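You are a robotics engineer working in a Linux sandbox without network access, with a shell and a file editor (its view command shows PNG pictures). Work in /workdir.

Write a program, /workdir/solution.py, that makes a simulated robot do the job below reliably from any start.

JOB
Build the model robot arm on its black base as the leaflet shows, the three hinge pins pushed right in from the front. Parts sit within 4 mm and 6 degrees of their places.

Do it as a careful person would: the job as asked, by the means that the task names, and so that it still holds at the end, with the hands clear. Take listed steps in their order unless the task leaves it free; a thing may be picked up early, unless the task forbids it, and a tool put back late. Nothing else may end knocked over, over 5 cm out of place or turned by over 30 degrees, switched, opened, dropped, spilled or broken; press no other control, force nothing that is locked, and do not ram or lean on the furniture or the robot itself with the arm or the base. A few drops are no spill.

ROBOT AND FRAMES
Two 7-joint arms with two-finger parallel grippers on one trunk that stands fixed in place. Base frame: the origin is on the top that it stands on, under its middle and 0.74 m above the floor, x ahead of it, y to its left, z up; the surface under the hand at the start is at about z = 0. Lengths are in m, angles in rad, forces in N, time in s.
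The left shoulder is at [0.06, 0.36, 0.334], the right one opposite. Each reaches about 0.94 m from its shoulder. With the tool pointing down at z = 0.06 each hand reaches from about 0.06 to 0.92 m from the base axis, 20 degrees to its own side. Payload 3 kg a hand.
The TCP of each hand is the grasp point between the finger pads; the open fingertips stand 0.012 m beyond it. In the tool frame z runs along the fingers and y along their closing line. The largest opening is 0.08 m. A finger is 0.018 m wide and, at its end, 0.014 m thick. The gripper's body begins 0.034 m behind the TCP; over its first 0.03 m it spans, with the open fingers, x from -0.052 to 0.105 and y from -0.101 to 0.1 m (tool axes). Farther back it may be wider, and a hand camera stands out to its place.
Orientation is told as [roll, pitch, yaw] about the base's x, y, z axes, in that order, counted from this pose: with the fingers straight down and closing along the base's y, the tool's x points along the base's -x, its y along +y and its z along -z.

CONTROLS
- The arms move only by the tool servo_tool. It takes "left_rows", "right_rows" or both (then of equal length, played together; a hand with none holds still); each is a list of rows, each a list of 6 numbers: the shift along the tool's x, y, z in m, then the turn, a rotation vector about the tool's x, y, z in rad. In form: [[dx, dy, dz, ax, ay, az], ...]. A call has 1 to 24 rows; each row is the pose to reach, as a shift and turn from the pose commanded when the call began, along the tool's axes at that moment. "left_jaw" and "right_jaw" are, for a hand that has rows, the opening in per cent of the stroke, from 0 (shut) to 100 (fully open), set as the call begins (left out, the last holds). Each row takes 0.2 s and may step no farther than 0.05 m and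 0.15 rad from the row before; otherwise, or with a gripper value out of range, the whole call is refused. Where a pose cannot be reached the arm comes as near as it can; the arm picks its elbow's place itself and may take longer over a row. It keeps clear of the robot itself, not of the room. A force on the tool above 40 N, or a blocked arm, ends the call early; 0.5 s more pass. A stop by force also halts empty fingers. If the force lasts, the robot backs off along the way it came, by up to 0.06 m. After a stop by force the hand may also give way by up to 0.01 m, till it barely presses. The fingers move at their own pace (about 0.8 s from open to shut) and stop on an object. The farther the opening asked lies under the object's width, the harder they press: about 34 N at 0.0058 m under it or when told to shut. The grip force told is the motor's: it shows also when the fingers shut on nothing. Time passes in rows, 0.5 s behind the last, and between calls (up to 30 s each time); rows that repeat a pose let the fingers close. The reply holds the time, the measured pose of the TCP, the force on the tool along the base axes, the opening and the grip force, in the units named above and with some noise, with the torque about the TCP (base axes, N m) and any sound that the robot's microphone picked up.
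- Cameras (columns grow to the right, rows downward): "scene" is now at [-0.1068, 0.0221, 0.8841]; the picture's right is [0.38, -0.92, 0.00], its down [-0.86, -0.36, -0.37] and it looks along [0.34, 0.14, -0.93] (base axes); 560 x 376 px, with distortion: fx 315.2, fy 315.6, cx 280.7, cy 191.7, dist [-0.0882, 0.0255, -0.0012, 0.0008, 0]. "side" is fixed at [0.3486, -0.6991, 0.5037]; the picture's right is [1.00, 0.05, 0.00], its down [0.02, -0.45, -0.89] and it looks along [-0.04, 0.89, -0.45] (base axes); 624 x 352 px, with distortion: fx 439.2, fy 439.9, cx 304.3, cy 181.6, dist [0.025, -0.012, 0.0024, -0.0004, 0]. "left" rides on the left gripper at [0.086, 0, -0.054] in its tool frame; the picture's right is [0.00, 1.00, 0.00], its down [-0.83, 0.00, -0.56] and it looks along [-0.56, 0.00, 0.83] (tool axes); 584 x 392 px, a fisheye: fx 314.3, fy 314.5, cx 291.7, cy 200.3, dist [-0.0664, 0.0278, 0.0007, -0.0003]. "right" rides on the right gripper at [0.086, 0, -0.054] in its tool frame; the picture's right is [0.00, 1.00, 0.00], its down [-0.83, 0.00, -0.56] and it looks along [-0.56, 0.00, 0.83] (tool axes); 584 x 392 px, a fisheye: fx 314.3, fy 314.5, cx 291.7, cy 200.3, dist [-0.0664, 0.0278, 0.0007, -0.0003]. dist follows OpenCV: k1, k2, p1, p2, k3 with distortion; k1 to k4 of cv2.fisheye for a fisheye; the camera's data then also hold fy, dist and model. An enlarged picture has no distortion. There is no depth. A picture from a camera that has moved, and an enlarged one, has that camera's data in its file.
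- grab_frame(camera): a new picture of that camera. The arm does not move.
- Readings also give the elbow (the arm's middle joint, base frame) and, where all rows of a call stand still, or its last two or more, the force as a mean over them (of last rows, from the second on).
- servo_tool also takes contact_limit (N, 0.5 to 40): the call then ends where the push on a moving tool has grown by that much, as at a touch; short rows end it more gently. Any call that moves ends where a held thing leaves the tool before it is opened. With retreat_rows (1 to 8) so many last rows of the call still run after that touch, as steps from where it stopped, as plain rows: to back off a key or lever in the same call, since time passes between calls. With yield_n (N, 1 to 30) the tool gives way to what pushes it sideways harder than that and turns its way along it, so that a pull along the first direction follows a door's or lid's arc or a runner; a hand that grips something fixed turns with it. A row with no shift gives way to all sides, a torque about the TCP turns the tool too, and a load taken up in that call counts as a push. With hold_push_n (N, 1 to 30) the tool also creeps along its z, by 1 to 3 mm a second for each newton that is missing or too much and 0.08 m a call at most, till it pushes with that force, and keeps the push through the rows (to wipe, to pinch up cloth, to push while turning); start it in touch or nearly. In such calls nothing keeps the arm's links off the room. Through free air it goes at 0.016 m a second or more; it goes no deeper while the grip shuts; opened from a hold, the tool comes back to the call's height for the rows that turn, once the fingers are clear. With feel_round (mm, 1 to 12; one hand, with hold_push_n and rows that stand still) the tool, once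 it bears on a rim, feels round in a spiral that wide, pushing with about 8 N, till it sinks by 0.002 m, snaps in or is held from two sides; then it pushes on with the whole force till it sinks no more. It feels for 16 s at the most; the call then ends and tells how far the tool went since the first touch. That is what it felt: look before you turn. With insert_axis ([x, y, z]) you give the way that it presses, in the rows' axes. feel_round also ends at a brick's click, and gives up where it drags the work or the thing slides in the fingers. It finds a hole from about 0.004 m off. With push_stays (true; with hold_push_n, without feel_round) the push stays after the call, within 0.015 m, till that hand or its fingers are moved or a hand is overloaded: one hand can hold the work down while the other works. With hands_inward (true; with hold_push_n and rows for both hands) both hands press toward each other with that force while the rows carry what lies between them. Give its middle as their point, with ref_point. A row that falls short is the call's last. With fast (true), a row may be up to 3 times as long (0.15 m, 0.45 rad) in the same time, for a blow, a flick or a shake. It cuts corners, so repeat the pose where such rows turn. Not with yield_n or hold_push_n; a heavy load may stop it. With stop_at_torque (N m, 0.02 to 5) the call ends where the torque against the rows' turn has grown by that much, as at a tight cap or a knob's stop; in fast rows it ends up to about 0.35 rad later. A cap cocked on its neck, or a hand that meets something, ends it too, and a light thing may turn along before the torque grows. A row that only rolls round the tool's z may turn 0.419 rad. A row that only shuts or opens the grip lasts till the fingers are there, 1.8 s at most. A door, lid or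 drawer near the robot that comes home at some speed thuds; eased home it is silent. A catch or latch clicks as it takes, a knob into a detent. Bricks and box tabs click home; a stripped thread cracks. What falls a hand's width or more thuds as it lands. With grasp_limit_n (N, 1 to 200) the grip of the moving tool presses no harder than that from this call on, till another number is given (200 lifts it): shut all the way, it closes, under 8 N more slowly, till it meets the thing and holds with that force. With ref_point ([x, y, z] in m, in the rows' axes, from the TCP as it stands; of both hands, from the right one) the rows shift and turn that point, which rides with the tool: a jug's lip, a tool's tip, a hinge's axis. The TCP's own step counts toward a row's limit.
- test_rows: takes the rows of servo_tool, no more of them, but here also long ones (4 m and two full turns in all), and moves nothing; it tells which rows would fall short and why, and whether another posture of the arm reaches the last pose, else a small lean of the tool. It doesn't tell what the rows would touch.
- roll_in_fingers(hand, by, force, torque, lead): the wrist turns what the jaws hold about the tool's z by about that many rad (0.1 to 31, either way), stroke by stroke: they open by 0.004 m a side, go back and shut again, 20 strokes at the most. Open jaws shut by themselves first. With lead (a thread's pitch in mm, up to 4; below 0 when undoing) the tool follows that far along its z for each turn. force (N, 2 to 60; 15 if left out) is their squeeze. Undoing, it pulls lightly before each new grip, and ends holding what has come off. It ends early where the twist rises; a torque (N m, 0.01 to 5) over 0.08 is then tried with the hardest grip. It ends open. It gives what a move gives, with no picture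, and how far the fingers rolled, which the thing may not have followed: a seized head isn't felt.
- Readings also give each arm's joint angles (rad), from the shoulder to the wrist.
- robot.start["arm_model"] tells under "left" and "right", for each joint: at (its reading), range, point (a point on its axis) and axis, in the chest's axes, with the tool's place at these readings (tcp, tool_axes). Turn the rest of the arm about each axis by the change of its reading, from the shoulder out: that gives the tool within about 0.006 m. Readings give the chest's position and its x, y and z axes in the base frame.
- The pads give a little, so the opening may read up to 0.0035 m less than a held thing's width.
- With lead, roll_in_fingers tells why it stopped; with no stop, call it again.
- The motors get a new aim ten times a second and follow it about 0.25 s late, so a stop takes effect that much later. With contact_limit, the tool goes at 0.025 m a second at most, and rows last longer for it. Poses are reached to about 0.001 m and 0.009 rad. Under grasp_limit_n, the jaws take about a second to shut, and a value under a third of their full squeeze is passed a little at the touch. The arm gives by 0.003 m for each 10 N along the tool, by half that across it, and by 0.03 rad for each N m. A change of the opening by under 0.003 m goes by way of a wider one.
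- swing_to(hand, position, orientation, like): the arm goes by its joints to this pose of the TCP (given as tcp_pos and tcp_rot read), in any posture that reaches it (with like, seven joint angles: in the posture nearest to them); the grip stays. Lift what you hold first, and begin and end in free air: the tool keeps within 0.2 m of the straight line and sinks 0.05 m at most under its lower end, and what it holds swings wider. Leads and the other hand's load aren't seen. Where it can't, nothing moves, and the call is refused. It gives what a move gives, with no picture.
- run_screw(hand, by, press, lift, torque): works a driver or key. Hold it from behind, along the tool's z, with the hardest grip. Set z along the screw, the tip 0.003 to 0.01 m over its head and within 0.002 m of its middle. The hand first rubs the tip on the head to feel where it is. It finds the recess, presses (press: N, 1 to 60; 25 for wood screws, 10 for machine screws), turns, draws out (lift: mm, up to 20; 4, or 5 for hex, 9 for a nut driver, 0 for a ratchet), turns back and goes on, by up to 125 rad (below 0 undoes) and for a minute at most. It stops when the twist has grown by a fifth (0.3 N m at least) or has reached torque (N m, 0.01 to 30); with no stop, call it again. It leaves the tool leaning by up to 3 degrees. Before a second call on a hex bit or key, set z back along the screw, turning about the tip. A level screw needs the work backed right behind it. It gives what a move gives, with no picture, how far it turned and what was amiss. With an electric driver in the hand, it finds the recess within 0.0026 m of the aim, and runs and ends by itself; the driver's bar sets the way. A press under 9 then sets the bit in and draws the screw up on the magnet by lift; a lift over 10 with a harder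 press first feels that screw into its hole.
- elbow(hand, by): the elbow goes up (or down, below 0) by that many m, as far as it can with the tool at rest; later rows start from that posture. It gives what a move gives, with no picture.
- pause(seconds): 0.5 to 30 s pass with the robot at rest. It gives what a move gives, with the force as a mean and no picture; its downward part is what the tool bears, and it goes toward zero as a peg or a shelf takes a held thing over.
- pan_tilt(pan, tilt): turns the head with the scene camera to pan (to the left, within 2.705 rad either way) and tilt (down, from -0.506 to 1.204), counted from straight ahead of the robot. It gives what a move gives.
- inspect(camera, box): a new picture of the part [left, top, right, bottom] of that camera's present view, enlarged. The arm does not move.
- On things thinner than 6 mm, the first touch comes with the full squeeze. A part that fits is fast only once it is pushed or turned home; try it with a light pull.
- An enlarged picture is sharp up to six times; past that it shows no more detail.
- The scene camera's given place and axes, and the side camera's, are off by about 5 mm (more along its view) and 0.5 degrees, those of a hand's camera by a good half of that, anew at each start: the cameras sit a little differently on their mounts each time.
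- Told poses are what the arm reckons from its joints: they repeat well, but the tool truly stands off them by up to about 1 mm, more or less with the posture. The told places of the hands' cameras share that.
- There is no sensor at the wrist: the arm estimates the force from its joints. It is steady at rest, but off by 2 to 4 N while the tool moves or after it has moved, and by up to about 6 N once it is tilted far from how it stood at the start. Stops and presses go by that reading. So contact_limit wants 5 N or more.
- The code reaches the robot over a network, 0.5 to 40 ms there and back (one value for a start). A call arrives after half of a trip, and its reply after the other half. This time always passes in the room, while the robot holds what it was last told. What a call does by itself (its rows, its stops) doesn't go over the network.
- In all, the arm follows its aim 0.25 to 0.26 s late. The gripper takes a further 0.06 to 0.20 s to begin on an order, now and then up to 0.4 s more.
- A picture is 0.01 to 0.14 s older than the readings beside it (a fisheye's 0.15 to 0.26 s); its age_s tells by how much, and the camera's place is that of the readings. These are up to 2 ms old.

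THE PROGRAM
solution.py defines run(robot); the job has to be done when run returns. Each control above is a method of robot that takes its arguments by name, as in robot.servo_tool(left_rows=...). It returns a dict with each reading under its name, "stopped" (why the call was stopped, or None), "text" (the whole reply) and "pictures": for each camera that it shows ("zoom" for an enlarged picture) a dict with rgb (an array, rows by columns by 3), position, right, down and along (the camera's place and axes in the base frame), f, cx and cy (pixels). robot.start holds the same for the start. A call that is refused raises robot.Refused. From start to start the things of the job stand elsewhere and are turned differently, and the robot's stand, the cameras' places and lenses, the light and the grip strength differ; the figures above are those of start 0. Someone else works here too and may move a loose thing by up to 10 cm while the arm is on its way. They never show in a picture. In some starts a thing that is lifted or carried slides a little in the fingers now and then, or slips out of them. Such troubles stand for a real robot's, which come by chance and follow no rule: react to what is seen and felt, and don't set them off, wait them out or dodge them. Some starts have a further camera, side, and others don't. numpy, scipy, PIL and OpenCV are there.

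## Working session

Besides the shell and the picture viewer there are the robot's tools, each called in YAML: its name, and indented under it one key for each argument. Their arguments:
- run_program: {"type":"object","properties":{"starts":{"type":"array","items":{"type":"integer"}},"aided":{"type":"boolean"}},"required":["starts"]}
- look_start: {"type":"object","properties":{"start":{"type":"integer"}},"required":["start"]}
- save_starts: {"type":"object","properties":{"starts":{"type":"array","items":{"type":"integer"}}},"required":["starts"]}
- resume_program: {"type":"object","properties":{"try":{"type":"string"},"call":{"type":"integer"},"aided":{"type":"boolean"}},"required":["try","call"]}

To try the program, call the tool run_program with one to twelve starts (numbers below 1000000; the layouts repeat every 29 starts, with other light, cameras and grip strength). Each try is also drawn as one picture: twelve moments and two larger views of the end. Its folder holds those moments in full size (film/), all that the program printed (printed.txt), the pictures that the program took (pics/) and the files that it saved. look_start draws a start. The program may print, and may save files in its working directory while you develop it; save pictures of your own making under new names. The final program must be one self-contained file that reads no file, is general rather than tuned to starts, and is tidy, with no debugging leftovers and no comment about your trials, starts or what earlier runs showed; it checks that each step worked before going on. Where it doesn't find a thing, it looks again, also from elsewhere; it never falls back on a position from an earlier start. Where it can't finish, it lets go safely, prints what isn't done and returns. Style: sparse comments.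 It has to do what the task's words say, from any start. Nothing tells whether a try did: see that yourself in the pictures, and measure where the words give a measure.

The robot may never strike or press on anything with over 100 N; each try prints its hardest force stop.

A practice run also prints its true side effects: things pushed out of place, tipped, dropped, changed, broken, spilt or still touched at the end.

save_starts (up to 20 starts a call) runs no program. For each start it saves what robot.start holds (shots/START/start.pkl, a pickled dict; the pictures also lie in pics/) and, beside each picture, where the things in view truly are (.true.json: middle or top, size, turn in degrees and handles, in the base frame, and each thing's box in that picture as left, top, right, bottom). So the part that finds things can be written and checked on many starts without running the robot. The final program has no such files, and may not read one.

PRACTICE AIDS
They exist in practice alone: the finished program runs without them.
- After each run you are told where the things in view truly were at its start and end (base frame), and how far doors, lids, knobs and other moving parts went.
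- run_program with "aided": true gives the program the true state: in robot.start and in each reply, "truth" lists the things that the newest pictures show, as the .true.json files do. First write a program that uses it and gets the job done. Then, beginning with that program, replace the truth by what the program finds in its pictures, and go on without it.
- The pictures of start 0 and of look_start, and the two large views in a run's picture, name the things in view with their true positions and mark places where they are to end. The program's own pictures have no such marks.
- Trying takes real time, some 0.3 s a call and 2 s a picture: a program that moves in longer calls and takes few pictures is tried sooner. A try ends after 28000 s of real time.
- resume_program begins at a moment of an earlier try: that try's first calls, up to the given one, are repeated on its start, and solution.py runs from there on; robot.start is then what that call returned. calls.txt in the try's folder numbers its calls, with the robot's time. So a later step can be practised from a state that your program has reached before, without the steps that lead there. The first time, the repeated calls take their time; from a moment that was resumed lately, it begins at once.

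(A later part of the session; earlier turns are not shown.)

```bash
cd /workdir && cat src/h_bench.py src/i_planner.py
```

```text
# ---------------------------------------------------------------- moving about the bench

PARKED = np.array([0, -0.3, 0, 1.8, 0, 1.64, 0])
HAND_CAMERA, OTHER_CAMERA, SCENE_CAMERA = spread(0.4, 0.08), spread(1.5, 0.2), spread(6, 0.5)
LOOKOUTS = ((0.24, 0.6, 0.62), (0.2, -0.15, 0.5), (0.42, 0.2, 0.55), (0.1, 0.15, 0.5), (0.42, -0.35, 0.55),
            (0.05, 0.7, 0.55), (0.05, -0.6, 0.55))


class Bench:
    """The robot, what is known of the things round it, and safe ways to move and to look."""

    def __init__(self, robot):
        self.robot = robot
        self.hands = [Hand(robot, name) for name in ("left", "right")]
        self.scene = Camera(robot, "scene")
        self.parts, self.refuted = [], []
        x, y = Table.CELLS[..., 0], Table.CELLS[..., 1]
        self.table = Table(np.where(x > 0.4, 0.27, 0.1))

    def other(self, hand):
        return self.hands[hand is self.hands[0]]

    def standing(self, *without):
        return [p for p in self.parts if p not in without and not any(p is hand.held for hand in self.hands)]

    def space(self, hand, *reserved):
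        other = self.other(hand)
        return Space(hand, Obstacles(self.table, placed(self.standing())),
                     np.vstack([other.filled(other.q, other.gear), *reserved]))

    def swings(self, hand, goal):
        """Tries to bring the arm to a posture; tells whether it got there."""
        space = self.space(hand)
        for margin in (22 * MM, 14 * MM, 7 * MM, 3 * MM):
            try:
                for q in space.route(hand.q, goal, hand.gear, margin) or ():
                    hand.swing(q)
            except self.robot.Refused as refusal:
                note("refused", refusal, hand.name, hand.q.round(3).tolist(), q.round(3).tolist(), self.other(hand).q.round(3).tolist(), hand.held and (hand.held.kind.name, hand.grip.T.round(4).tolist()))  # dev
                space.shy += 8 * MM
            if gap(hand.T, hand.tool(goal))[0] < 10 * MM and abs(goal - hand.q).max() < 0.5:
                return True
        note("no route", hand.name, hand.q.round(3).tolist(), goal.round(3).tolist(), self.other(hand).q.round(3).tolist())  # dev
        return False

    def travel(self, hand, goal):
        if abs(goal - hand.q).max() > 0.02 and not self.swings(hand, goal):
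            other = self.other(hand)
            if not other.way_out:
                self.make_way(other, hand.filled(np.linspace(hand.q, goal, 8), hand.gear, 40 * MM))
            if not self.swings(hand, goal):
                raise Mishap(f"no way for the {hand.name} arm")

    def make_way(self, hand, reserved):
        """Parks the hand where it leaves most room to the reserved balls, unless it is clear of them already."""
        q = np.array([hand.q] + [PARKED + [angle, lean, 0, lean, 0, 0, 0]
                                 for angle in np.arange(-1.8, 1.9, 0.2) for lean in (-0.3, 0, 0.3)])
        gaps = between_balls(*hand.balls(q, hand.gear), reserved[:, :3], reserved[:, 3])
        costs = 5 * shortfall(gaps[:, 10:].min(1), 60 * MM) + 2 * shortfall(gaps[:, 2:10], 45 * MM).sum(1)
        costs[1:] += 0.3 + 8 * shortfall(self.space(hand).room(q[1:], hand.gear).min(1), 20 * MM)
        for k in np.argsort(costs + 0.15 * abs(q - hand.q).sum(1))[:3]:
            if k == 0 or self.swings(hand, q[k]):
                return

    def hiders(self, *without):
        return ([(p.kind.shape, p.T) for p in self.parts if p not in without]
                + [(hand_shape(h.grip.width if h.held else h.width), h.T) for h in self.hands])

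    def view(self, camera, points, parts, prior=HAND_CAMERA, border=8 * MM):
        picture = camera.zoom(points, border)
        return View(picture, in_the_way(self.hiders(*parts), picture.eye, points), prior)

    def vantage(self, hand, middle, dislike, reserved=()):
        """The cost of the best posture for a look at middle, and that posture; dislike rates the camera's place."""
        space = self.space(hand, *reserved)
        blockers = np.vstack([space.others, hand.column])
        options = []
        for e in np.arange(8, 90, 16) * DEG:
            for a in np.linspace(0, 2 * np.pi, int(20 * np.cos(e)) + 2)[1:]:
                way = rz(a) @ ry(-e) @ EX
                sight = middle + np.outer(np.linspace(0.04, 0.22, 10), way)
                if between_balls(sight, 0, blockers[:, :3], blockers[:, 3]).min() > 0 and self.table.room(*sight.T).min() > 5 * MM:
                    cost = dislike(sight[-1])
                    options += [(cost, sight[-1]), (cost + 0.25, middle + 0.31 * way)]
        best = (np.inf, None)
        for cost, eye in sorted(options, key=lambda option: option[0]):
            if cost + 0.3 > best[0]:
                break
            extra, q = aimed(space, eye, middle)
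            best = min(best, (cost + extra, q), key=lambda b: b[0])
        return best

    def planned_view(self, eye, points, parts):
        middle = points.mean(0)
        size = np.linalg.norm(points - middle, axis=1).max() / np.linalg.norm(middle - eye)
        picture = Picture(np.zeros((580, 580, 0)), pose(swing_between(EZ, unit(middle - eye)), eye), 280 / size, (290, 290))
        return View(picture, in_the_way(self.hiders(*parts), eye, points), OTHER_CAMERA)

    def sight(self, camera, low, high):
        balls, solids = [np.array(MAST[:-7]) * MM], []
        for hand in self.hands:
            own = hand.camera is camera
            balls.append(hand.filled(hand.q, hand.gear[:0 if own else None], 0.0))
            solids += [apply(hand.T, solid.corners) for solid in hand_shape(hand.width).solids if own]
        return Overview(camera, camera.overview(low, high), np.vstack(balls), solids)

    def sights(self):
        """Overviews of the table, one after another, from more and more places."""
        for hand in self.hands:
            self.travel(hand, PARKED)
        self.scene.turn(0.2, 1.17)
        yield self.sight(self.scene, (-0.08, -0.7), (0.88, 0.92))
        for x, y, z in LOOKOUTS:
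            hand = self.hands[y < 0.1]
            eye = np.array([x + 0.04, y, z])
            self.make_way(self.other(hand), np.array([[*eye, 0.18]]))
            q = aimed(self.space(hand), eye, np.array([x, y, 0]))[1]
            if q is not None and self.swings(hand, q):
                hand.rest()
                yield self.sight(hand.camera, (max(x - 0.4, -0.1), y - 0.4), (x + 0.4, y + 0.4))

    def lacking(self, kinds=KIT):
        return [kind for kind in kinds if sum(p.kind is kind for p in self.parts) < kind.count]

    def search(self, sights, least, kinds=KIT):
        """Adds the lacking parts that the sights show, the surest first."""
        hope = 0.86
        leads = {(kind, sight, fallen): (hope - 0.06 * fallen, None, None)
                 for kind in kinds for sight in sights for fallen in range(min(len(kind.stances), 2))}
        while lacking := self.lacking(kinds):
            kind, sight, fallen = key = max((key for key in leads if key[0] in lacking), key=lambda key: leads[key][0])
            belief, T, known = leads[key]
            if belief < least:
                return
            if known != len(self.parts):
                belief, T = sight.find(kind, self.parts, fallen, self.refuted)
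                leads[key] = belief - 0.06 * fallen, T, len(self.parts)
                continue
            note("  found", kind.name, sight.camera.name, fallen, belief, apply(T, kind.shape.middle), heading(T) / DEG)  # dev
            self.parts.append(Part(kind, T))
            leads.update({(k, s, 0): (hope, None, None) for k, _ in kind.slots for s in sights})

    def first_survey(self):
        for hand in self.hands:
            hand.move(shifted(hand.aim, 0.15 * EZ), step=40 * MM)
        more = self.sights()
        sights = [next(more)]
        self.table = Table(heights(sights, [], 0.1))
        sights += itertools.islice(more, 2)
        self.search(sights, 0.65, [BASE])
        if self.lacking([BASE]):
            sights += more
            self.search(sights, 0.6, [BASE])
        if self.lacking([BASE]):
            raise Unfinished("the base is not to be seen")
        base = self.parts[0]
        self.table = Table(heights(sights, [base], 0.1))
        self.calibrate(base)
        for sight in sights:
            sight.realign()
        self.match_up(sights[:1], 14 * MM)
        self.search(sights, 0.72)
        self.match_up(sights, 5 * MM)
        self.complete(sights, more)
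        self.table = Table(heights(sights, self.parts, 0.06))
        keep_survey(self, sights)  # dev

    def match_up(self, sights, reach):
        """Fits all parts in all sights together, which also tells how the scene camera sits."""
        guesses = [Guess(p.kind.shape, p.T, spread(0.3, 0.1) if p.kind is BASE else ON_TABLE) for p in self.parts]
        views = [View(s.picture, prior=SCENE_CAMERA if s.camera is self.scene else OTHER_CAMERA) for s in sights]
        fit(guesses, views, reach, 250)
        note("matched", [round(g.score(), 2) for g in guesses], [twist_to(v.start, v.picture.T, v.about) * 1e3 for v in views])  # dev
        for part, guess in zip(self.parts, guesses):
            part.T = guess.T
        self.scene.fix = inv(self.scene.told) @ views[0].picture.T @ inv(views[0].start) @ self.scene.told @ self.scene.fix
        sights[0].realign()

    def complete(self, sights, more):
        """Looks from more places while parts are lacking, and at last takes less sure sightings too."""
        while self.lacking((BASE, *PARTS)) and (sight := next(more, None)):
            self.forget_moved(sight)
            sights.append(sight)
            self.search([sight], 0.72)
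        self.search(sights, 0.58)

    def forget_moved(self, sight):
        for part in [p for p in self.standing() if p.kind in PARTS and not p.step]:
            if sight.misses(part, self.standing(part)):
                note("  gone", part.kind.name)  # dev
                self.parts.remove(part)

    def survey(self):
        """Finds out what has moved, and where to."""
        more = self.sights()
        sights = [next(more)]
        self.forget_moved(sights[0])
        self.search(sights, 0.72, (BASE, *PARTS))
        self.complete(sights, more)
        keep_survey(self, sights)  # dev

    def calibrate(self, base):
        """Finds how the hands' cameras sit on their mounts, from views of the base all round."""
        sightings = []
        for hand in self.hands:
            self.make_way(self.other(hand), hand.filled(hand.solve(pose(FINGERS_DOWN, base.middle + 0.2 * EZ))[0][::4], hand.gear))
            space, used = self.space(hand), []
            tools = [pose(rz(yaw) @ ry(-tilt) @ FINGERS_DOWN) for yaw in np.arange(24) * np.pi / 12 for tilt in (-0.5, -0.1, 0.4)]
            tools = np.array([shifted(T, base.middle - apply(T @ MOUNT, 0.2 * EZ)) for T in tools])
            q, index = hand.solve(tools, 16)
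            usable = space.room(q, hand.gear).min(1) > 20 * MM
            q, R = q[usable], tools[index[usable], :3, :3]
            for _ in range(4 if len(q) else 0):
                novelty = np.min([np.linalg.norm(R - S, axis=(1, 2)) for S in used] + [np.full(len(q), 2.0)], axis=0)
                k = np.argmin(posture_cost(hand, q) + 0.04 * abs(q - hand.q).sum(1) - novelty)
                used.append(R[k])
                if not self.swings(hand, q[k]):
                    continue
                hand.rest()
                view = self.view(hand.camera, base.corners, [base], FIXED)
                guess = fit([Guess(BASE.shape, base.T, spread(15, 4), base.middle)], [view], 20 * MM)
                note("calib", hand.name, guess.score(), guess.seen, twist_to(base.T, guess.T, base.middle) * 1e3)  # dev
                keep("calib", [guess], [view], hand=hand.T)  # dev
                if guess.score() > 0.6:
                    sightings.append((hand.camera, view.start, guess))
        cameras = [hand.camera for hand in self.hands]
        info, pull = block_diag(spread([50, 50, 0.5], [0.05, 0.05, 20]), *[spread(4, 0.4)] * 2), np.zeros(18)
        for camera, T, guess in sightings:
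            to_world = lever(base.middle - T[:3, 3]) @ np.kron(np.eye(2), T[:3, :3])
            J = np.hstack([np.eye(6)] + [-to_world * (camera is c) for c in cameras])
            weight = np.linalg.inv(np.linalg.inv(guess.info + spread(50, 20)) + np.linalg.inv(spread(0.4, 0.08)))
            info += J.T @ weight @ J
            pull += J.T @ weight @ twist_to(base.T, guess.T, base.middle)
        move, *fixes = np.linalg.solve(info, pull).reshape(3, 6)
        note("calibrated", move * 1e3, np.array(fixes) * 1e3, "sd", np.sqrt(np.diag(np.linalg.inv(info))) * 1e3)  # dev
        base.T = twisted(base.T, move, base.middle)
        for camera, fix in zip(cameras, fixes):
            camera.fix = camera.fix @ pose(turn(fix[3:]), fix[:3])


def aimed(space, eye, target):
    """The cost of the best posture that points the hand's camera from eye at target, and that posture."""
    hand, R = space.arm, swing_between(EZ, unit(target - eye))
    q = hand.solve([pose(R @ rz(roll), eye) @ inv(MOUNT) for roll in np.arange(12) * np.pi / 6], 12)[0]
    if not len(q):
        return np.inf, None
    room = space.room(q, hand.gear)
    outer = room[:, 10:].min(1)
    costs = posture_cost(hand, q) + 0.05 * abs(q - hand.q).sum(1) + 2 * shortfall(outer, AMPLE)
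    costs[(outer < 15 * MM) | (room.min(1) < 0)] = np.inf
    return (costs.min(), q[costs.argmin()]) if costs.min() < np.inf else (np.inf, None)


def in_the_way(hiders, eye, points):
    """Those of the hiders that come near the sight lines from eye to the points."""
    middle = points.mean(0)
    ray, size, near = middle - eye, np.linalg.norm(points - middle, axis=1).max(), []
    for shape, T in hiders:
        centre = apply(T, shape.middle) - eye
        if np.linalg.norm(centre - np.clip(centre @ ray / (ray @ ray), 0, 1) * ray) < shape.radius + size + 10 * MM:
            near.append((shape, T))
    return near


# ---------------------------------------------------------------- what to do next

UP, DOWN_TO_TABLE = 40 * MM * EZ, 25 * MM * EZ
DETOUR = 1.5


class Planner(Bench):
    """Chooses hands, grips and, where no grip serves both ends, a place to set a part down and grip it anew."""

    def fitted(self, step):
        return next((p for p in self.parts if p.step is step), None)

    def undone(self):
        return [step for step in LEAFLET if not self.fitted(step)]

    def loose(self, kind):
        return [p for p in self.parts if p.kind is kind and not p.step]

    def host(self, step, parts=None):
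        return next(p for p in parts or self.parts if p.kind is step.host and (p.step or p.kind is BASE))

    def goal(self, step, parts=None):
        return self.host(step, parts).T @ step.place

    def way(self, step, parts=None):
        return self.host(step, parts).T[:3, :3] @ step.way

    def ahead(self, due):
        """The parts as they will stand when a step is due."""
        parts, n = self.standing(), LEAFLET.index(due)
        for step in LEAFLET[:n]:
            if not self.fitted(step):
                parts.append(Part(step.kind, self.goal(step, parts), step))
        return [p for p in parts if p.step or p.kind not in PARTS or any(p.kind is s.kind for s in LEAFLET[n:])]

    def spaces(self, parts, without):
        obstacles = Obstacles(self.table, placed([p for p in parts if p is not without]))
        return [Space(hand, obstacles, self.other(hand).column) for hand in self.hands]

    def beginnings(self, part, parts, askew=False):
        """How a leg can begin: an arm's space, the visit that takes the part unless it is held, and the grips."""
        spaces = self.spaces(parts, part)
        return ([(space, (), [space.arm.grip]) for space in spaces if space.arm.held is part]
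                or [(space, (Visit(space, part, UP, True, askew=askew),), None) for space in spaces])

    def fitting(self, space, step, parts, grips=None):
        outward = -self.way(step, parts) * (step.depth + 6 * MM)
        return Visit(space, Part(step.kind, self.goal(step, parts), step), outward, False, grips)

    def spots(self, part):
        """Free places on the table that are handy for one arm or the other, with their costs."""
        cells = Table.CELLS[::5, ::5].reshape(-1, 3)
        things = Obstacles(None, placed(self.standing(part))).room(cells + 8 * MM * EZ, ample=0.2)
        room = np.minimum(things, self.table.field[0, ::5, ::5].ravel() * MM) - part.kind.shape.radius
        away = np.linalg.norm(cells - self.host(LEAFLET[0]).middle, axis=1)
        costs = np.where(room > 10 * MM, 2 * shortfall(room, 80 * MM) + 6 * shortfall(away, 0.3), np.inf)
        spots = []
        for hand in self.hands * 2:
            handy = costs + ((np.linalg.norm((cells - hand.shoulder)[:, :2], axis=1) - 0.42) / 0.25) ** 2
            k = handy.argmin()
            if handy[k] < np.inf:
                spots.append((0.3 * costs[k], cells[k]))
                costs[np.linalg.norm(cells - cells[k], axis=1) < 0.1] = np.inf
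        return spots

    def restings(self, part):
        """Poses in which the part can be left on the table, with their costs."""
        kind, out = part.kind, []
        for cost, spot in self.spots(part):
            for stance, T in enumerate(kind.stances):
                poses = headings(kind, stance) if apply(T, kind.shape.corners)[:, 2].min() < MM else []
                out += [(cost + (stance > 0), Part(kind, shifted(T, spot - apply(T, kind.shape.middle) * [1, 1, 0])))
                        for T in poses[::1 + len(poses) // 13]]
        return out

    def direct(self, step, candidates, limit):
        parts = self.ahead(step)
        return cheapest([(0, [take + (self.fitting(space, step, parts, grips),)])
                         for part in candidates for space, take, grips in self.beginnings(part, parts)], limit)

    def detour(self, step, candidates, limit):
        """Sets a part down now where it can be gripped well when the step is due."""
        parts, options = self.ahead(step), []
        for part in candidates:
            beginnings = self.beginnings(part, self.standing(), True)
            fits = [self.fitting(space, step, parts) for space in self.spaces(parts, part)]
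            for cost, resting in self.restings(part):
                firsts = [take + (Visit(space, resting, DOWN_TO_TABLE, False, grips),) for space, take, grips in beginnings]
                seconds = [(Visit(put.space, resting, UP, True), put) for put in fits]
                options += [(cost + DETOUR * (1 + part.moves), legs) for legs in itertools.product(firsts, seconds)]
        return cheapest(options, limit)

    def aside(self, candidates):
        """Any way to move one of the parts to a free place."""
        options = []
        for part in candidates:
            beginnings = self.beginnings(part, self.standing(), True)
            options += [(cost + part.moves, [take + (Visit(space, resting, DOWN_TO_TABLE, False, grips),)])
                        for cost, resting in self.restings(part) for space, take, grips in beginnings]
        return cheapest(options, 14)

    def chain(self, step, candidates):
        cost, transfers = self.direct(step, candidates, 9)
        note("  direct", step.title, cost)  # dev
        if cost > 3:
            transfers = self.detour(step, candidates, min(cost, 16))[1] or transfers
        return transfers

    def plan(self):
        step, held = self.undone()[0], [hand.held for hand in self.hands if hand.held]
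        transfers = self.chain(step, held or self.loose(step.kind))
        return transfers and transfers[0]
```

```bash
cd /workdir && cat src/j_handler.py src/k_job.py dev/hooks.py dev/sim.py dev/log.sh build.py
```

```text
# ---------------------------------------------------------------- taking, fitting and checking parts

SLIDES = [(x, z, angle) for angle in (0, -9, 9, -18, 18, -28, 28) for x, z in ((0, 0), (0, 7), (7, 0), (-7, 0), (0, -7))]
OFFSETS = np.array([(0, 0), (0, 0), (1, 0), (-1, 0), (0, 1), (0, -1)]) * 1.4 * MM
HOVER, STAGE = 6 * MM, 17 * MM
ON_MODEL = spread(1.5, 1.2)


def apart(A, B, shift, angle):
    return any(np.greater(gap(A, B), (shift * MM, angle * DEG)))


def corners_of(parts):
    return np.vstack([part.corners for part in parts])


def doubt(guesses, views, step):
    """How far a held part may be off its host's mouth for all that the views tell."""
    held, host = guesses = [Guess(g.shape, g.T, g.prior, g.about) for g in guesses]
    trace(guesses, views, MM, 200)
    way = host.T[:3, :3] @ step.way
    tip = held.T[:3, 3] + way * (held.shape.corners @ (way @ held.T[:3, :3])).max()
    J = np.hstack([lever(tip - held.about), -lever(tip - host.about)])
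    along = np.outer(way, way)
    W = block_diag(np.eye(3) - 0.7 * along, 25 * MM * (np.eye(3) - step.kind.round * along)) @ J
    return np.sqrt(np.trace(W @ np.linalg.inv(equations(guesses, views, MM)[0])[:12, :12] @ W.T))


class Handler(Planner):
    def approach(self, hand, reach):
        """Brings the hand to the start of a reach, with the other arm out of its way."""
        hand.reach = reach
        self.make_way(self.other(hand), self.swept(hand))
        self.travel(hand, reach.trail[0])
        self.assure(hand, [*reach.before, reach.T, *reach.after])
        hand.rest()

    def swept(self, hand, margin=10 * MM):
        return hand.filled(np.vstack([hand.reach.trail[::3], hand.reach.trail[-1]]), hand.gear, margin)

    def assure(self, hand, poses):
        """Makes sure that the robot will let the hand through these poses."""
        if not hand.reaches(poses):
            self.make_way(self.other(hand), self.swept(hand, 45 * MM))
            if not hand.reaches(poses):
                raise Mishap(f"the {hand.name} arm cannot follow its path")

    def lose(self, part):
        self.parts.remove(part)
        raise Mishap(f"the {part.kind.name} is not where it should be")

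    def spot(self, hand, part, reach):
        view = self.view(hand.camera, part.corners, [part], FIXED)
        guess = fit([Guess(part.kind.shape, part.T, ON_MODEL if part.step else ON_TABLE)], [view], reach)
        note("  spot", guess.score(), guess.seen, twist_to(part.T, guess.T, part.middle) * 1e3)  # dev
        keep("pick", [guess], [view], hand=hand.T)  # dev
        if guess.refuted():
            self.refuted.append(part)
            self.lose(part)
        part.T = guess.T
        return view

    def examine(self, part):
        """Looks at a part from the side to tell its ends and faces apart."""
        side = unit(np.cross(part.T[:3, 0], EZ))

        def dislike(eye):
            way, view = unit(eye - part.middle), self.planned_view(eye, part.corners, [part])
            seen, whole = (len(Edges(view.picture, part.kind.shape, part.T, MM, hiders).local) for hiders in (view.hiders, ()))
            return 6 * (abs(way @ side) - 0.7) ** 2 + 6 * (way[2] - 0.7) ** 2 + 5 * (1 - seen / whole)

        _, q, hand = min(((*self.vantage(hand, part.middle, dislike), hand) for hand in self.hands), key=lambda v: v[0])
        part.examined = True
        if q is not None:
            self.travel(hand, q)
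            hand.rest()
            view = self.spot(hand, part, 8 * MM)
            guesses = [fit([Guess(part.kind.shape, part.T @ twin, ON_TABLE)], [view], 4 * MM, 1500) for twin in part.kind.twins]
            note("  twins", [(round(g.score(), 2), round(g.score(lambda e: e.rim >= 0), 2)) for g in guesses])  # dev
            keep("twins", [max(guesses, key=Guess.support)], [view], hand=hand.T)  # dev
            part.T = max(guesses, key=lambda guess: guess.score() + guess.score(lambda e: e.rim >= 0)).T

    def grasp(self, transfer):
        """Closes the fingers on the part; gives how it lay against the plan, or None if that calls for a new one."""
        hand, reach, part, planned = transfer.hand, transfer.take, transfer.part, transfer.part.T
        hand.open(reach.opening)
        self.approach(hand, reach)
        self.spot(hand, part, 8 * MM)
        if apart(part.T, planned, 4, 5):
            return hand.back_out()
        near = blend(reach.before[0], reach.T, 0.35)
        hand.way_out = [part.T @ inv(planned) @ reach.before[0]]
        hand.move(hand.way_out[0], part.T @ inv(planned) @ near, step=8 * MM)
        hand.rest()
        self.spot(hand, part, 4 * MM)
        change = part.T @ inv(planned)
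        hand.settle(change @ near, unit((reach.before[0] - reach.T)[:3, 3]))
        hand.move(change @ reach.T, step=4 * MM, contact_limit=10)
        hand.shut(part, transfer.grip)
        return change

    def pick(self, transfer):
        change = self.grasp(transfer)
        if change is not None:
            transfer.hand.way_out = [change @ T for T in transfer.take.after]
            transfer.hand.back_out()
        return change is not None

    def snap(self, hand, camera, parts, border=8 * MM):
        """A view of the part in the hand and, if there is one, of its host."""
        if not hand.holds:
            raise Mishap(f"the {hand.held.kind.name} has left the fingers")
        return self.view(camera, corners_of(parts), parts, HAND_CAMERA if camera is hand.camera else OTHER_CAMERA, border)

    def measure(self, hand, parts, views, thorough=False):
        """Fits the held part and its host to the views, with a search for slides in the fingers if need be."""
        part, *hosts = parts
        axes, pads = hand.T[:3, :3], apply(hand.T, PAD_MIDDLE * EZ)
        in_fingers, start = spread([1.5, 0.4, 1.5], [0.6, 2.5, 0.6], axes), part.T
        for search in (True,) if thorough else (False, True):
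            fresh = [View(view.picture, view.hiders, view.prior) for view in views]
            if search:
                starts = [twisted(part.T, np.r_[axes @ (x, 0, z) * MM, axes[:, 1] * angle * DEG], pads) for x, z, angle in SLIDES]
                start = best_fit(part.kind.shape, starts, in_fingers, fresh, [(p.kind.shape, p.T) for p in hosts], pads).T
            guesses = [Guess(part.kind.shape, start, in_fingers, pads)] + [Guess(p.kind.shape, p.T, ON_MODEL) for p in hosts]
            fit(guesses, fresh, 5 * MM)
            if not guesses[0].refuted(0.72):
                break
        note("  align", [(round(g.score(), 2), g.seen) for g in guesses], "held", np.kron(np.eye(2), axes.T) @ twist_to(part.T, guesses[0].T, pads) * 1e3, "host", hosts and twist_to(hosts[0].T, guesses[1].T, hosts[0].middle) * 1e3, wrong(*[Part(p.kind, g.T) for p, g in zip(parts, guesses)]))  # dev
        keep("align " + part.kind.name, guesses, fresh, hand=hand.T)  # dev
        return guesses

    def accept(self, hand, parts, guesses):
        if any(guess.refuted(0.5) for guess in guesses):
            raise Mishap(f"the {hand.held.kind.name} or its seat does not look as it should")
        for part, guess in zip(parts, guesses):
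            part.T = guess.T
        hand.grip = Grip(inv(hand.held.T) @ hand.T, hand.grip.width, hand.grip.cost)

    def sits_as_planned(self, transfer):
        hand, parts = transfer.hand, [transfer.part]
        self.accept(hand, parts, self.measure(hand, parts, [self.snap(hand, hand.camera, parts, 18 * MM)], True))
        return not apart(hand.grip.T, transfer.grip.T, 3.5, 4)

    def align(self, hand, step, looks):
        """Measures the held part against its host with its own camera, and with the other from where it helps most."""
        parts, other = [hand.held, self.host(step)], self.other(hand)
        points = corners_of(parts)
        views = [self.snap(hand, hand.camera, parts)]
        guesses = self.measure(hand, parts, views)
        while len(views) <= looks or len(views) < 3 and doubt(guesses, views, step) > 0.65 * MM:
            cost, q = self.vantage(other, (points.min(0) + points.max(0)) / 2,
                                   lambda eye: 3 / MM * doubt(guesses, views + [self.planned_view(eye, points, parts)], step),
                                   [self.swept(hand)])
            note("  vantage", cost, "doubt", doubt(guesses, views, step) / MM)  # dev
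            if q is None or not self.swings(other, q):
                break
            other.open(STROKE)
            views.append(self.snap(hand, other.camera, parts))
            guesses = self.measure(hand, parts, views)
        note("  doubt", doubt(guesses, views, step) / MM)  # dev
        self.accept(hand, parts, guesses)

    def seat_pose(self, hand, step, short):
        """The tool's pose that has the held part that far short of its place."""
        return shifted(step.kind.nearest(self.goal(step), hand.held.T) @ hand.grip.T, -short * self.way(step))

    def short(self, part, step):
        return (self.goal(step)[:3, 3] - part.T[:3, 3]) @ self.way(step)

    def cameras(self, hand, points):
        """The hands' cameras that have the points in view, this hand's first."""
        other = self.other(hand).camera
        return [hand.camera] + [other] * bool(other.shows(points).mean() > 0.6 and np.linalg.norm(other.eye - points[0]) < 0.45)

    def push_home(self, hand, step):
        """Slides the held part in, by stages where the model could be pushed over; tells whether it got home."""
        parts, way, stalls = [hand.held, self.host(step)], self.way(step), 0
        level = abs(way[2]) < 0.5
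        while stalls < 2:
            before = self.short(hand.held, step)
            left = before - STAGE if level and before > STAGE + 3 * MM else -1.5 * MM
            stopped = hand.play(straight(hand.aim, shifted(hand.aim, (before - left) * way), 2.5 * MM),
                                contact_limit=5 if level else 5 + 2 * stalls)
            if level or not hand.holds:
                hand.rest()
                view = self.snap(hand, self.cameras(hand, corners_of(parts))[-1], parts)
                self.accept(hand, parts, self.measure(hand, parts, [view]))
            now = self.short(hand.held, step)
            note("  short", now * 1e3, "push", hand.force @ way, wrong(*parts))  # dev
            if now < (1.2 + stalls) * MM:
                return True
            stalls += int(now > before - 3 * MM or now > left + 3.5 * MM and not stopped)
        return False

    def seat(self, hand, step):
        """Lines the held part up before its seat and slides it in, a little to each side if it will not go."""
        start, across = hand.aim, self.host(step).T[:3, :3] @ np.eye(3)[abs(step.way) < 0.5].T
        for attempt, offset in enumerate(OFFSETS):
            for _ in range(3):
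                hover = self.seat_pose(hand, step, step.depth + HOVER)
                hand.way_out = [hover, start]
                hand.move(hover, step=5 * MM, contact_limit=10)
                hand.rest()
                self.align(hand, step, 1 + (attempt == 1))
                if not apart(hover, self.seat_pose(hand, step, step.depth + HOVER), 4, 4):
                    break
            self.assure(hand, [self.seat_pose(hand, step, 0)] + [self.seat_pose(hand, step, 0) @ inv(hand.reach.T) @ hand.reach.after[0]])
            hand.settle(shifted(self.seat_pose(hand, step, step.depth + 2.5 * MM), across @ offset), -self.way(step))
            if self.push_home(hand, step):
                return
            hand.move(shifted(hand.aim, (self.short(hand.held, step) - step.depth - HOVER) * self.way(step)), step=4 * MM)
        raise Mishap(f"the {step.title} does not go in")

    def release(self, hand, way_out):
        hand.way_out = [hand.aim @ inv(hand.reach.T) @ T for T in way_out]
        hand.open(hand.reach.opening)
        hand.back_out()

    def insert(self, transfer):
        hand, step = transfer.hand, transfer.goal.step
        self.approach(hand, transfer.put)
        if self.sits_as_planned(transfer):
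            self.seat(hand, step)
            hand.held.step = step
            self.release(hand, transfer.put.after)
            hand.open(STROKE)
            self.check([step], self.cameras(hand, transfer.part.corners))

    def set_down(self, transfer):
        hand, part = transfer.hand, transfer.part
        self.approach(hand, transfer.put)
        if not self.sits_as_planned(transfer):
            return
        goal = part.kind.nearest(transfer.goal.T, part.T)
        T = goal @ hand.grip.T
        hand.way_out = [shifted(T, DOWN_TO_TABLE), hand.aim]
        hand.move(hand.way_out[0])
        hand.settle(shifted(T, 7 * MM * EZ), EZ)
        for _ in range(3):
            if hand.T[2, 3] > T[2, 3] + MM:
                hand.play(straight(hand.aim, shifted(T, -2 * MM * EZ), 1.5 * MM), contact_limit=5)
        part.moves += 1
        self.release(hand, transfer.put.after)
        part.T = goal

    def check(self, steps, cameras):
        """Measures fitted parts against their hosts; one that is gone counts as not fitted."""
        parts = list(dict.fromkeys(p for step in steps for p in (self.host(step), self.fitted(step))))
        views = [self.view(camera, corners_of(parts), parts, OTHER_CAMERA) for camera in cameras]
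        guesses = [Guess(p.kind.shape, p.T, spread(1, 1)) for p in parts]
        fit(guesses, views, 4 * MM)
        keep("after " + steps[-1].title, guesses, views)  # dev
        for part, guess in zip(parts, guesses):
            part.T = guess.T
        for step in steps:
            part = self.fitted(step)
            home = step.kind.nearest(self.goal(step), part.T)
            starts = [part.T] + [shifted(home, -self.way(step) * s) for s in np.arange(0, step.depth, 6 * MM)]
            guess = best_fit(step.kind.shape, starts, ON_MODEL, views, [(p.kind.shape, p.T) for p in parts if p is not part])
            part.T = guess.T
            note("  check", step.title, guess.score(), guess.seen, "rel", twist_to(step.place, step.kind.nearest(inv(self.host(step).T) @ part.T, step.place), step.place[:3, 3]) * 1e3, wrong(part, self.host(step)))  # dev
            if guess.refuted(0.45):
                self.lose(part)


# ---------------------------------------------------------------- the job

class Job(Handler):
    def advance(self):
        for part in self.standing():
            if not part.examined:
                self.examine(part)
        transfer = self.plan()
        if not transfer:
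            raise Unfinished(f"no way to fit the {self.undone()[0].title}")
        note("STEP", self.undone()[0].title, transfer.part.kind.name, transfer.hand.name, "fit" if transfer.goal.step else "aside", transfer.take.T[:3, 2], transfer.put.T[:3, 2], "skew", transfer.take.skew)  # dev
        if transfer.hand.held or self.pick(transfer):
            (self.insert if transfer.goal.step else self.set_down)(transfer)

    def recover(self):
        for hand in self.hands:
            hand.rest()
            hand.shunned += [hand.reach.T] if hand.reach else []
            if not hand.holds:
                if hand.held:
                    self.parts.remove(hand.held)
                hand.open(hand.opening)
            hand.back_out()
        if not any(hand.held for hand in self.hands):
            self.survey()

    def build(self):
        self.first_survey()
        mishaps = 0
        while self.undone() and mishaps < 6:
            try:
                self.advance()
            except Mishap as mishap:
                note("MISHAP", mishap)  # dev
                mishaps += 1
                self.recover()
        for hand in self.hands:
            self.travel(hand, PARKED)


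def run(robot):
    robot = Recorder(robot)  # dev
    Job(robot).build()
import pickle, time
np.set_printoptions(precision=2, suppress=True, linewidth=250)
_T0 = time.process_time(); _N = [0]; _W0 = time.time(); _TRUTH = [[]]
def note(*a):
    with open("log.txt", "a") as f: print(f"{time.process_time()-_T0:3.0f}/{(time.time()-_W0)/60:.1f}", *[f"{x:.3f}" if isinstance(x, float) else str(x).replace("\n", "") for x in a], file=f)
def keep(tag, guesses, views, **more):
    _N[0] += 1
    names = {id(k.shape): k.name for k in KIT}
    rec = dict(tag=tag, guesses=[(names.get(id(g.shape)), g.start, g.T, g.prior, g.about) for g in guesses], more=more,
               views=[dict(rgb=cv2.imencode(".jpg", v.picture.rgb, [1, 97])[1], start=v.start, T=v.picture.T, f=v.picture.f, centre=v.picture.centre, prior=v.prior,
                           hiders=[(names.get(id(s), getattr(s, "width", None)), T) for s, T in v.hiders]) for v in views])
    with open("looks.pkl", "ab") as f: pickle.dump(rec, f)
    note("  kept", _N[0] - 1, tag)
_S = [0]
def keep_survey(job, sights):
    _S[0] += 1
    if _S[0] == 1: pickle.dump((heights(sights, job.parts, 0.06), [(p.kind.name, p.T) for p in job.parts]), open("map.pkl", "wb"))
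    out = [dict(name=s.camera.name, rgb=cv2.imencode(".jpg", s.picture.rgb.clip(0, 255).round().astype(np.uint8), [1, 95])[1], blind=np.packbits(s.picture.blind), T=s.picture.T, f=s.picture.f, centre=s.picture.centre) for s in sights]
    pickle.dump(dict(pics=out, parts=[(p.kind.name, p.T) for p in job.parts]), open(f"survey{_S[0]}.pkl", "wb"))
    note("survey", _S[0], len(sights), "lacking", [k.name for k in job.lacking()])
def wrong(*parts):
    e = []
    for p in parts:
        c = [np.array(t["centre"]) - p.middle for t in _TRUTH[0][:18] if t["name"].endswith(p.kind.name)]
        if not c: return ""
        e.append(min(c, key=np.linalg.norm) * 1e3)
    return "wrong %s" % np.round(e[0] - sum(e[1:]), 1)
def odd(reply):
    usual = ("time", "left_", "right_", "chest", "head", "left joints", "right joints", "stopped")
    return [l for l in reply["text"].splitlines() if not l.startswith(usual)] or ""
def dev_resume(robot):
    if "left" not in robot.start.get("pictures", {}):
        robot.start["pictures"] = {n: robot.grab_frame(camera=n)["pictures"][n] for n in ("left", "right", "scene")}
class Recorder:
    def __init__(self, robot):
        self.robot, self.Refused, self.start = robot, robot.Refused, robot.start
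        self.save("start", {}, robot.start)
    def save(self, name, args, reply):
        if isinstance(reply, dict):
            reply = dict(reply, pictures={k: {a: b for a, b in v.items() if a != "rgb"} for k, v in (reply.get("pictures") or {}).items()})
        with open("calls.pkl", "ab") as f: pickle.dump((name, args, reply), f)
    def __getattr__(self, name):
        def call(**args):
            try: reply = getattr(self.robot, name)(**args)
            except self.Refused as e: self.save(name, args, str(e)); raise
            if reply.get("truth"): _TRUTH[0] = reply["truth"] + _TRUTH[0][:40]
            self.save(name, args, reply); return reply
        return call
"""offline rehearsal of the planner on true layouts"""
exec(open('/workdir/dev/sv.py').read())
import os
def setup(s):
    d=pickle.load(open(f'/workdir/shots/{s}/start.pkl','rb')); ts=things(s)
    class R: start=d
    j=Planner(R)
    for h in j.hands: h.q=PARKED.copy()
    if os.path.exists(f'/workdir/dev/map{s}.pkl'):
        h,ps=pickle.load(open(f'/workdir/dev/map{s}.pkl','rb')); j.parts=[Part(NAMES[n],T) for n,T in ps]
    else:
        j.parts=true_parts(ts); h=np.zeros(Table.CELLS.shape[:2]); x,y=Table.CELLS[...,0],Table.CELLS[...,1]
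        pins=[p for p in j.parts if p.kind is PIN]; mid=sorted(pins,key=lambda p:p.middle[1])[1]
        j.parts.append(Part(PIN_REST,mid.T@inv(at(0,25.6,14,LEVEL))))
        for t in ts:
            T=pose(rz(t['yaw']*DEG),t['centre'][:2]+[0])
            if t['name']=='leaflet': paint(h,T,(-.21,.21),(-.1,.1),lambda p:np.clip((p[...,1]+.105)*1.9,.06,.27)); paint(h,T,(-.22,.22),(.1,.4),.27)
            if t['name']=='stylus': j.parts.append(Part(RACK,T@at(-122))); paint(h,T,(.2,.7),(.05,.3),.27); paint(h,T,(.13,.7),(-.13,.05),.04)
        edge=max(p.middle[1] for p in j.parts)+.15; h[y>edge]=.14; h[(y>edge+.06)&(x>.34)]=.48
        h[x>.785]=1.5; h[(x<-.08)&(h==0)]=.016
        for c,r in (((0,.36),.1),((0,-.36),.1),((-.03,0),.07)): h[(np.hypot(x-c[0],y-c[1])<r)&(h==0)]=.016
    j.table=Table(h); return j
ln=lambda T:np.arccos(np.clip(-T[2,2],-1,1))/DEG
def run(s):
    j=setup(s); B=j.host(LEAFLET[0]); t0=time.time()
    line=f'{s:2d} {B.T[0,3]:.2f},{B.T[1,3]:.2f},{heading(B.T)/DEG:4.0f} '
    for st in LEAFLET:
        c,tr=j.direct(st,j.loose(st.kind),9); txt=f'{c:.1f}' if tr else 'X'
        if c>3:
            c2,tr2=j.detour(st,j.loose(st.kind),min(c,16))
            if tr2: txt+=f'>{c2:.1f}'; tr=tr2
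        if not tr:
            part=j.loose(st.kind)[0]; sp=j.spaces(j.parts,part)
            cp=cheapest([(0,[(j.fitting(x,st,j.parts),)]) for x in sp],9)[0]
            ct=cheapest([(0,[(Visit(x,p,UP,True),)]) for p in j.loose(st.kind) for x in j.spaces(j.parts,p)],9)[0]
            txt+=f'!!{st.title}(take {ct:.1f} put {cp:.1f})'
        else: part=tr[0].part
        part.T=j.goal(st); part.step=st; line+=' '+txt
    print(line,f'{time.time()-t0:.0f}s',flush=True)
if __name__=='__main__' and 'sim.py' in sys.argv[0]:
    for s in map(int,sys.argv[1:]): run(s)
#!/bin/bash
# dev/log.sh RUN_start [width] : short log
grep -hv "kept\|swing.* $\|calib \|found\|matched\|still\|starts\|play.*{} err.*w [0-9.]*  $\|_jaw.*w [0-9.]*  $\|: 10} err.*w [0-9.]*  $" /workdir/runs/$1*/log.txt | sed 's/  */ /g; s/contact_limit/cl/; s/stopped in row \([0-9]*\) (.* hand): the force on the tool changed.*/TOUCH \1/; s/\([0-9]\.[0-9]\)[0-9]\([] ]\)/\1\2/g' | cut -c1-${2:-170}
import glob,sys
dev=len(sys.argv)>1
text=''.join(open(f).read() for f in sorted(glob.glob('/workdir/src/*.py')))
if dev: text+='\n\n'+open('/workdir/dev/hooks.py').read()+''.join(open(f).read() for f in sys.argv[2:])
else: text=''.join(l for l in text.splitlines(True) if not l.rstrip().endswith('# dev'))
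compile(text,'solution.py','exec'); open('/workdir/solution.py','w').write(text); print(len(text.splitlines()),'lines')
```

```bash
cd /workdir && ls runs/027_start8 runs/027_start8/film | head -40; cat dev/ed.py; cat dev/why2.py; cat dev/takes.py; cat dev/routes.py; cat dev/sv.py; cat dev/look.py; cat dev/small.py
```

```text
runs/027_start8:
calls.pkl
calls.txt
film
film.png
log.txt
looks.pkl
map.pkl
pics
printed.txt
solution.py
survey1.pkl
survey2.pkl

runs/027_start8/film:
00_0s.png
01_36s.png
02_81s.png
03_114s.png
04_163s.png
05_227s.png
06_280s.png
07_392s.png
08_538s.png
09_701s.png
10_779s.png
11_902s.png
def sub(path, a, b, every=False):
    path='/workdir/'+path; s=open(path).read(); assert s.count(a)==1 or every and s.count(a), (path,a,s.count(a)); open(path,'w').write(s.replace(a,b))
def between(path, a, b, new):
    """replaces from a up to (not including) b"""
    path='/workdir/'+path; s=open(path).read(); i=s.index(a); j=s.index(b,i+1) if b else len(s); open(path,'w').write(s[:i]+new+s[j:])
exec(open('/workdir/dev/sim.py').read())
def advance(j,title):
    for st in LEAFLET:
        if st.title.startswith(title): return st
        c,tr=j.direct(st,j.loose(st.kind),9) if st.kind.count>1 else (0,None)
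        part=tr[0].part if tr else j.loose(st.kind)[0]; part.T=j.goal(st); part.step=st
def diag(v):
    arm=v.space.arm; T=v.tools.reshape(-1,4,4); w=np.repeat([g.width for g in v.grips],v.tools.shape[1]); ok=np.isfinite(lean_cost(T)); T,w=T[ok],w[ok]
    h=np.array([v.squeeze(t[None],hand_corners(x+7*MM),2*len(FINGER_SKIN[::6]))[0] for t,x in zip(T,w)]); n0=len(T); T,w=T[np.isfinite(h)],w[np.isfinite(h)]
    if not len(T): return f'{arm.name[0]}: hand 0/{n0}'
    q,i=arm.solve(T,48)
    if not len(q): return f'{arm.name[0]}: hand {len(T)}/{n0} no ik'
    room=v.space.room(q,hand_balls(w[0],arm.side),True); k=room.min(1).argmax(); b=room[k].argmin()
    own=np.r_[arm.owner,[7]*40]
    return f'{arm.name[0]}: hand {len(T)}/{n0} ik {len(set(i))} free {len(set(i[room.min(1)>0]))} best {room[k].min()*1e3:.0f}mm ball {b}(link {own[b]}) lean {ln(T[i[k]]):.0f}'
if __name__=='__main__' and 'why2' in sys.argv[0]:
  for a in sys.argv[1:]:
    s,title=a.split(':'); j=setup(int(s)); st=advance(j,title)
    if title.endswith('motor') and title.startswith('base') or 'pin' in title:
        print(a,'PUT',*[diag(j.fitting(x,st,j.parts)) for x in j.spaces(j.parts,None)]); continue
    for p in j.loose(st.kind):
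        near=sorted((Obstacles(None,placed([o])).room(apply(p.T,p.kind.shape.points[::5]),ample=.2).min(),o.kind.name) for o in j.parts if o is not p)[:2]
        print(a,p.middle[:2],f'{heading(p.T)/DEG:.0f}',*[f'{n[:6]} {d*1e3:.0f}' for d,n in near],*[diag(Visit(x,p,UP,True)) for x in j.spaces(j.parts,p)],sep=' | ')
"""which parts cannot be taken at the start, with everything else cleared away"""
exec(open('/workdir/dev/why2.py').read())
for s in map(int,sys.argv[1:]):
    j=setup(s)
    for p in j.parts:
        if p.kind not in PARTS: continue
        fixed=[o for o in j.parts if o.kind not in PARTS]
        c,tr=cheapest([(0,[(Visit(x,p,UP,True,askew=True),)]) for x in j.spaces(fixed,p)],9)
        if c>2.2: print(s,p.kind.name,p.middle[:2],f'{heading(p.T)/DEG:.0f} cost {c:.1f}',f'skew {tr[0].take.skew/DEG:.0f} lean {ln(tr[0].take.T):.0f}' if tr else [diag(Visit(x,p,UP,True,askew=True)) for x in j.spaces(fixed,p)],flush=True)
"""success of route() between random low postures round the tower and the parked one"""
exec(open('/workdir/dev/sim.py').read())
rng=np.random.default_rng(1); res=[]
for s in (4,0,8):
    j=setup(s)
    for st in LEAFLET[:11]:
        p=j.loose(st.kind)[0]; p.T=j.goal(st); p.step=st
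    for h in j.hands: h.width=.08
    for st in (LEAFLET[3],LEAFLET[6],LEAFLET[11]):
        parts=[p for p in j.parts if p.step is not st]
        c,tr=cheapest([(0,[(j.fitting(x,st,parts),)]) for x in j.spaces(parts,None)],9)
        if not tr: continue
        H=tr[0].hand; O=j.other(H); H.q=tr[0].put.trail[0]; O.q=PARKED+[1.0*(1 if O.name=='left' else -1)*O.side,0,0,0,0,0,0]
        sp=j.space(O); m=j.goal(st)[:3,3]; n=0
        for _ in range(200):
            w=rz(rng.uniform(0,6.3))@ry(-rng.uniform(0.1,.8))@EX; c,q=aimed(sp,m+.22*w,m)
            if q is None: continue
            t=time.time(); path=None
            for mg in (22,14,7,3):
                path=sp.route(q,O.q,O.gear,mg*MM)
                if path: break
            res.append((bool(path),mg,time.time()-t,len(path or []),sum(abs(np.diff([q]+path,axis=0)).max(1)) if path else 0)); n+=1
            if n==10: break
r=np.array(res,float); print(len(r),'ok',r[:,0].mean(),'full margin',((r[:,1]==22)&(r[:,0]>0)).mean(),'time',r[:,2].mean(),r[:,2].max(),'swings',r[r[:,0]>0,3].mean(),'len',r[r[:,0]>0,4].mean())
exec(open('/workdir/dev/base.py').read())
def survey(s):
    d=pickle.load(open(sorted(glob.glob(f'/workdir/runs/02[23]_start{s}/survey.pkl'))[-1],'rb')); out=[]
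    for p in d['pics']:
        rgb=cv2.imdecode(p['rgb'],1); P=Picture(rgb,p['T'],p['f'],p['centre']); P.blind=np.unpackbits(p['blind'])[:rgb.shape[0]*rgb.shape[1]].reshape(rgb.shape[:2])>0
        P.name,P.q=p['name'],p['q']; out.append(P)
    return d['start'],out
def note(*a):
    if VERB: print(*[f"{x:.2f}" if isinstance(x,(float,np.floating)) else x for x in a])
VERB=0
class FakeCam:
    def __init__(s,name,T): s.name,s.told,s.fix=name,T,np.eye(4)
def overview(st,P):
    arms=[Arm(st,n) for n in('left','right')]; balls=[np.array(MAST)[:-7]*MM]; solids=[]
    for a,q in zip(arms,P.q):
        own=a.name==P.name
        balls.append(a.filled(q,hand_balls(.08,a.side)[:0 if own else None],0))
        if own: solids=[apply(a.tool(q),s.corners) for s in hand_shape(.08).solids]
    return Overview(FakeCam(P.name,P.T),P,np.vstack(balls),solids)
def err(part,truth):
    c=[t for t in truth if t.kind is part.kind]
    if not c: return 0,0
    t=min(c,key=lambda t:np.linalg.norm(t.middle-part.middle))
    return np.linalg.norm(t.middle-part.middle)*1e3,gap(part.kind.nearest(part.T,t.T),t.T)[1]/DEG
def map_image(h,parts):
    im=cv2.applyColorMap((np.sqrt(np.minimum(h,.5)/.5)*255).astype(np.uint8),cv2.COLORMAP_TURBO)
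    for so,T in placed(parts): fill(im,np.c_[Table.index(*apply(T,so.corners).T[:2])][:,::-1].astype(float),(255,255,255))
    return im[::-1,::-1]
"""python dev/look.py RUN i j k ... -> /tmp/look.png with overlays"""
exec(open('/workdir/dev/base.py').read())
def looks(run):
    out=[]
    with open(glob.glob(f'/workdir/runs/{int(run):03d}_*')[0]+'/looks.pkl' if str(run).isdigit() else f'/workdir/runs/{run}/looks.pkl','rb') as f:
        while True:
            try: out.append(pickle.load(f))
            except EOFError: return out
def views_of(rec,fitted=True):
    vs=[]
    for v in rec['views']:
        hs=[(NAMES[n].shape if isinstance(n,str) else hand_shape(n),T) for n,T in v['hiders'] if n is not None]
        w=View(Picture(cv2.imdecode(v['rgb'],1),v['start'],v['f'],v['centre']),hs,v['prior'])
        if fitted: w.picture.T=v['T']
        vs.append(w)
    return vs
def draw(view,gs,scale=1):
    im=np.clip((view.picture.rgb/255.)**0.7*255,0,255).astype(np.uint8)
    im=cv2.resize(im,None,fx=scale,fy=scale,interpolation=cv2.INTER_CUBIC)
    for k,(s,T) in enumerate(gs):
        e=Edges(view.picture,s,T,MM,view.hiders+[g for j,g in enumerate(gs) if j!=k],700)
        for u in e.uv: 
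            x,y=((u+.5)*scale-.5).round().astype(int); im[y:y+1+(scale>1),x:x+1+(scale>1)]=[(255,0,0),(0,255,0),(255,0,255),(0,255,255)][k%4]
    return im
if __name__=='__main__' and len(sys.argv)>2 and 'look.py' in sys.argv[0]:
    L=looks(sys.argv[1]); ims=[]
    for i in map(int,sys.argv[2:]):
        for v in views_of(L[i]):
            im=draw(v,[(NAMES[g[0]].shape,g[2]) for g in L[i]['guesses'] if g[0]]); cv2.putText(im,f"{i} {L[i]['tag']}",(5,15),0,.5,(255,255,0)); ims.append(im)
    H=max(i.shape[0] for i in ims);W=max(i.shape[1] for i in ims); n=3 if len(ims)!=4 else 2
    ims=[np.pad(i,((0,H-i.shape[0]),(0,W-i.shape[1]),(0,0))) for i in ims]; ims+=[ims[0]*0]*(-len(ims)%n)
    cv2.imwrite('/tmp/look.png',np.vstack([np.hstack(ims[k:k+n]) for k in range(0,len(ims),n)])[...,::-1])
import sys; A=sys.argv[1:]; sys.argv=['x']
exec(open('/workdir/dev/look.py').read())
ims=[]
for a in A:
    run,i=a.split(':'); r=looks(run)[int(i)]; v=views_of(r)[0]
    im=draw(v,[(NAMES[g[0]].shape,g[2]) for g in r['guesses'] if g[0]]); cv2.putText(im,a,(5,15),0,.5,(255,255,0)); ims.append(cv2.resize(im,(440,440),interpolation=cv2.INTER_AREA))
ims+=[ims[0]*0]*(-len(ims)%3)
cv2.imwrite('/tmp/look.png',np.vstack([np.hstack(ims[k:k+3]) for k in range(0,len(ims),3)])[...,::-1])
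```

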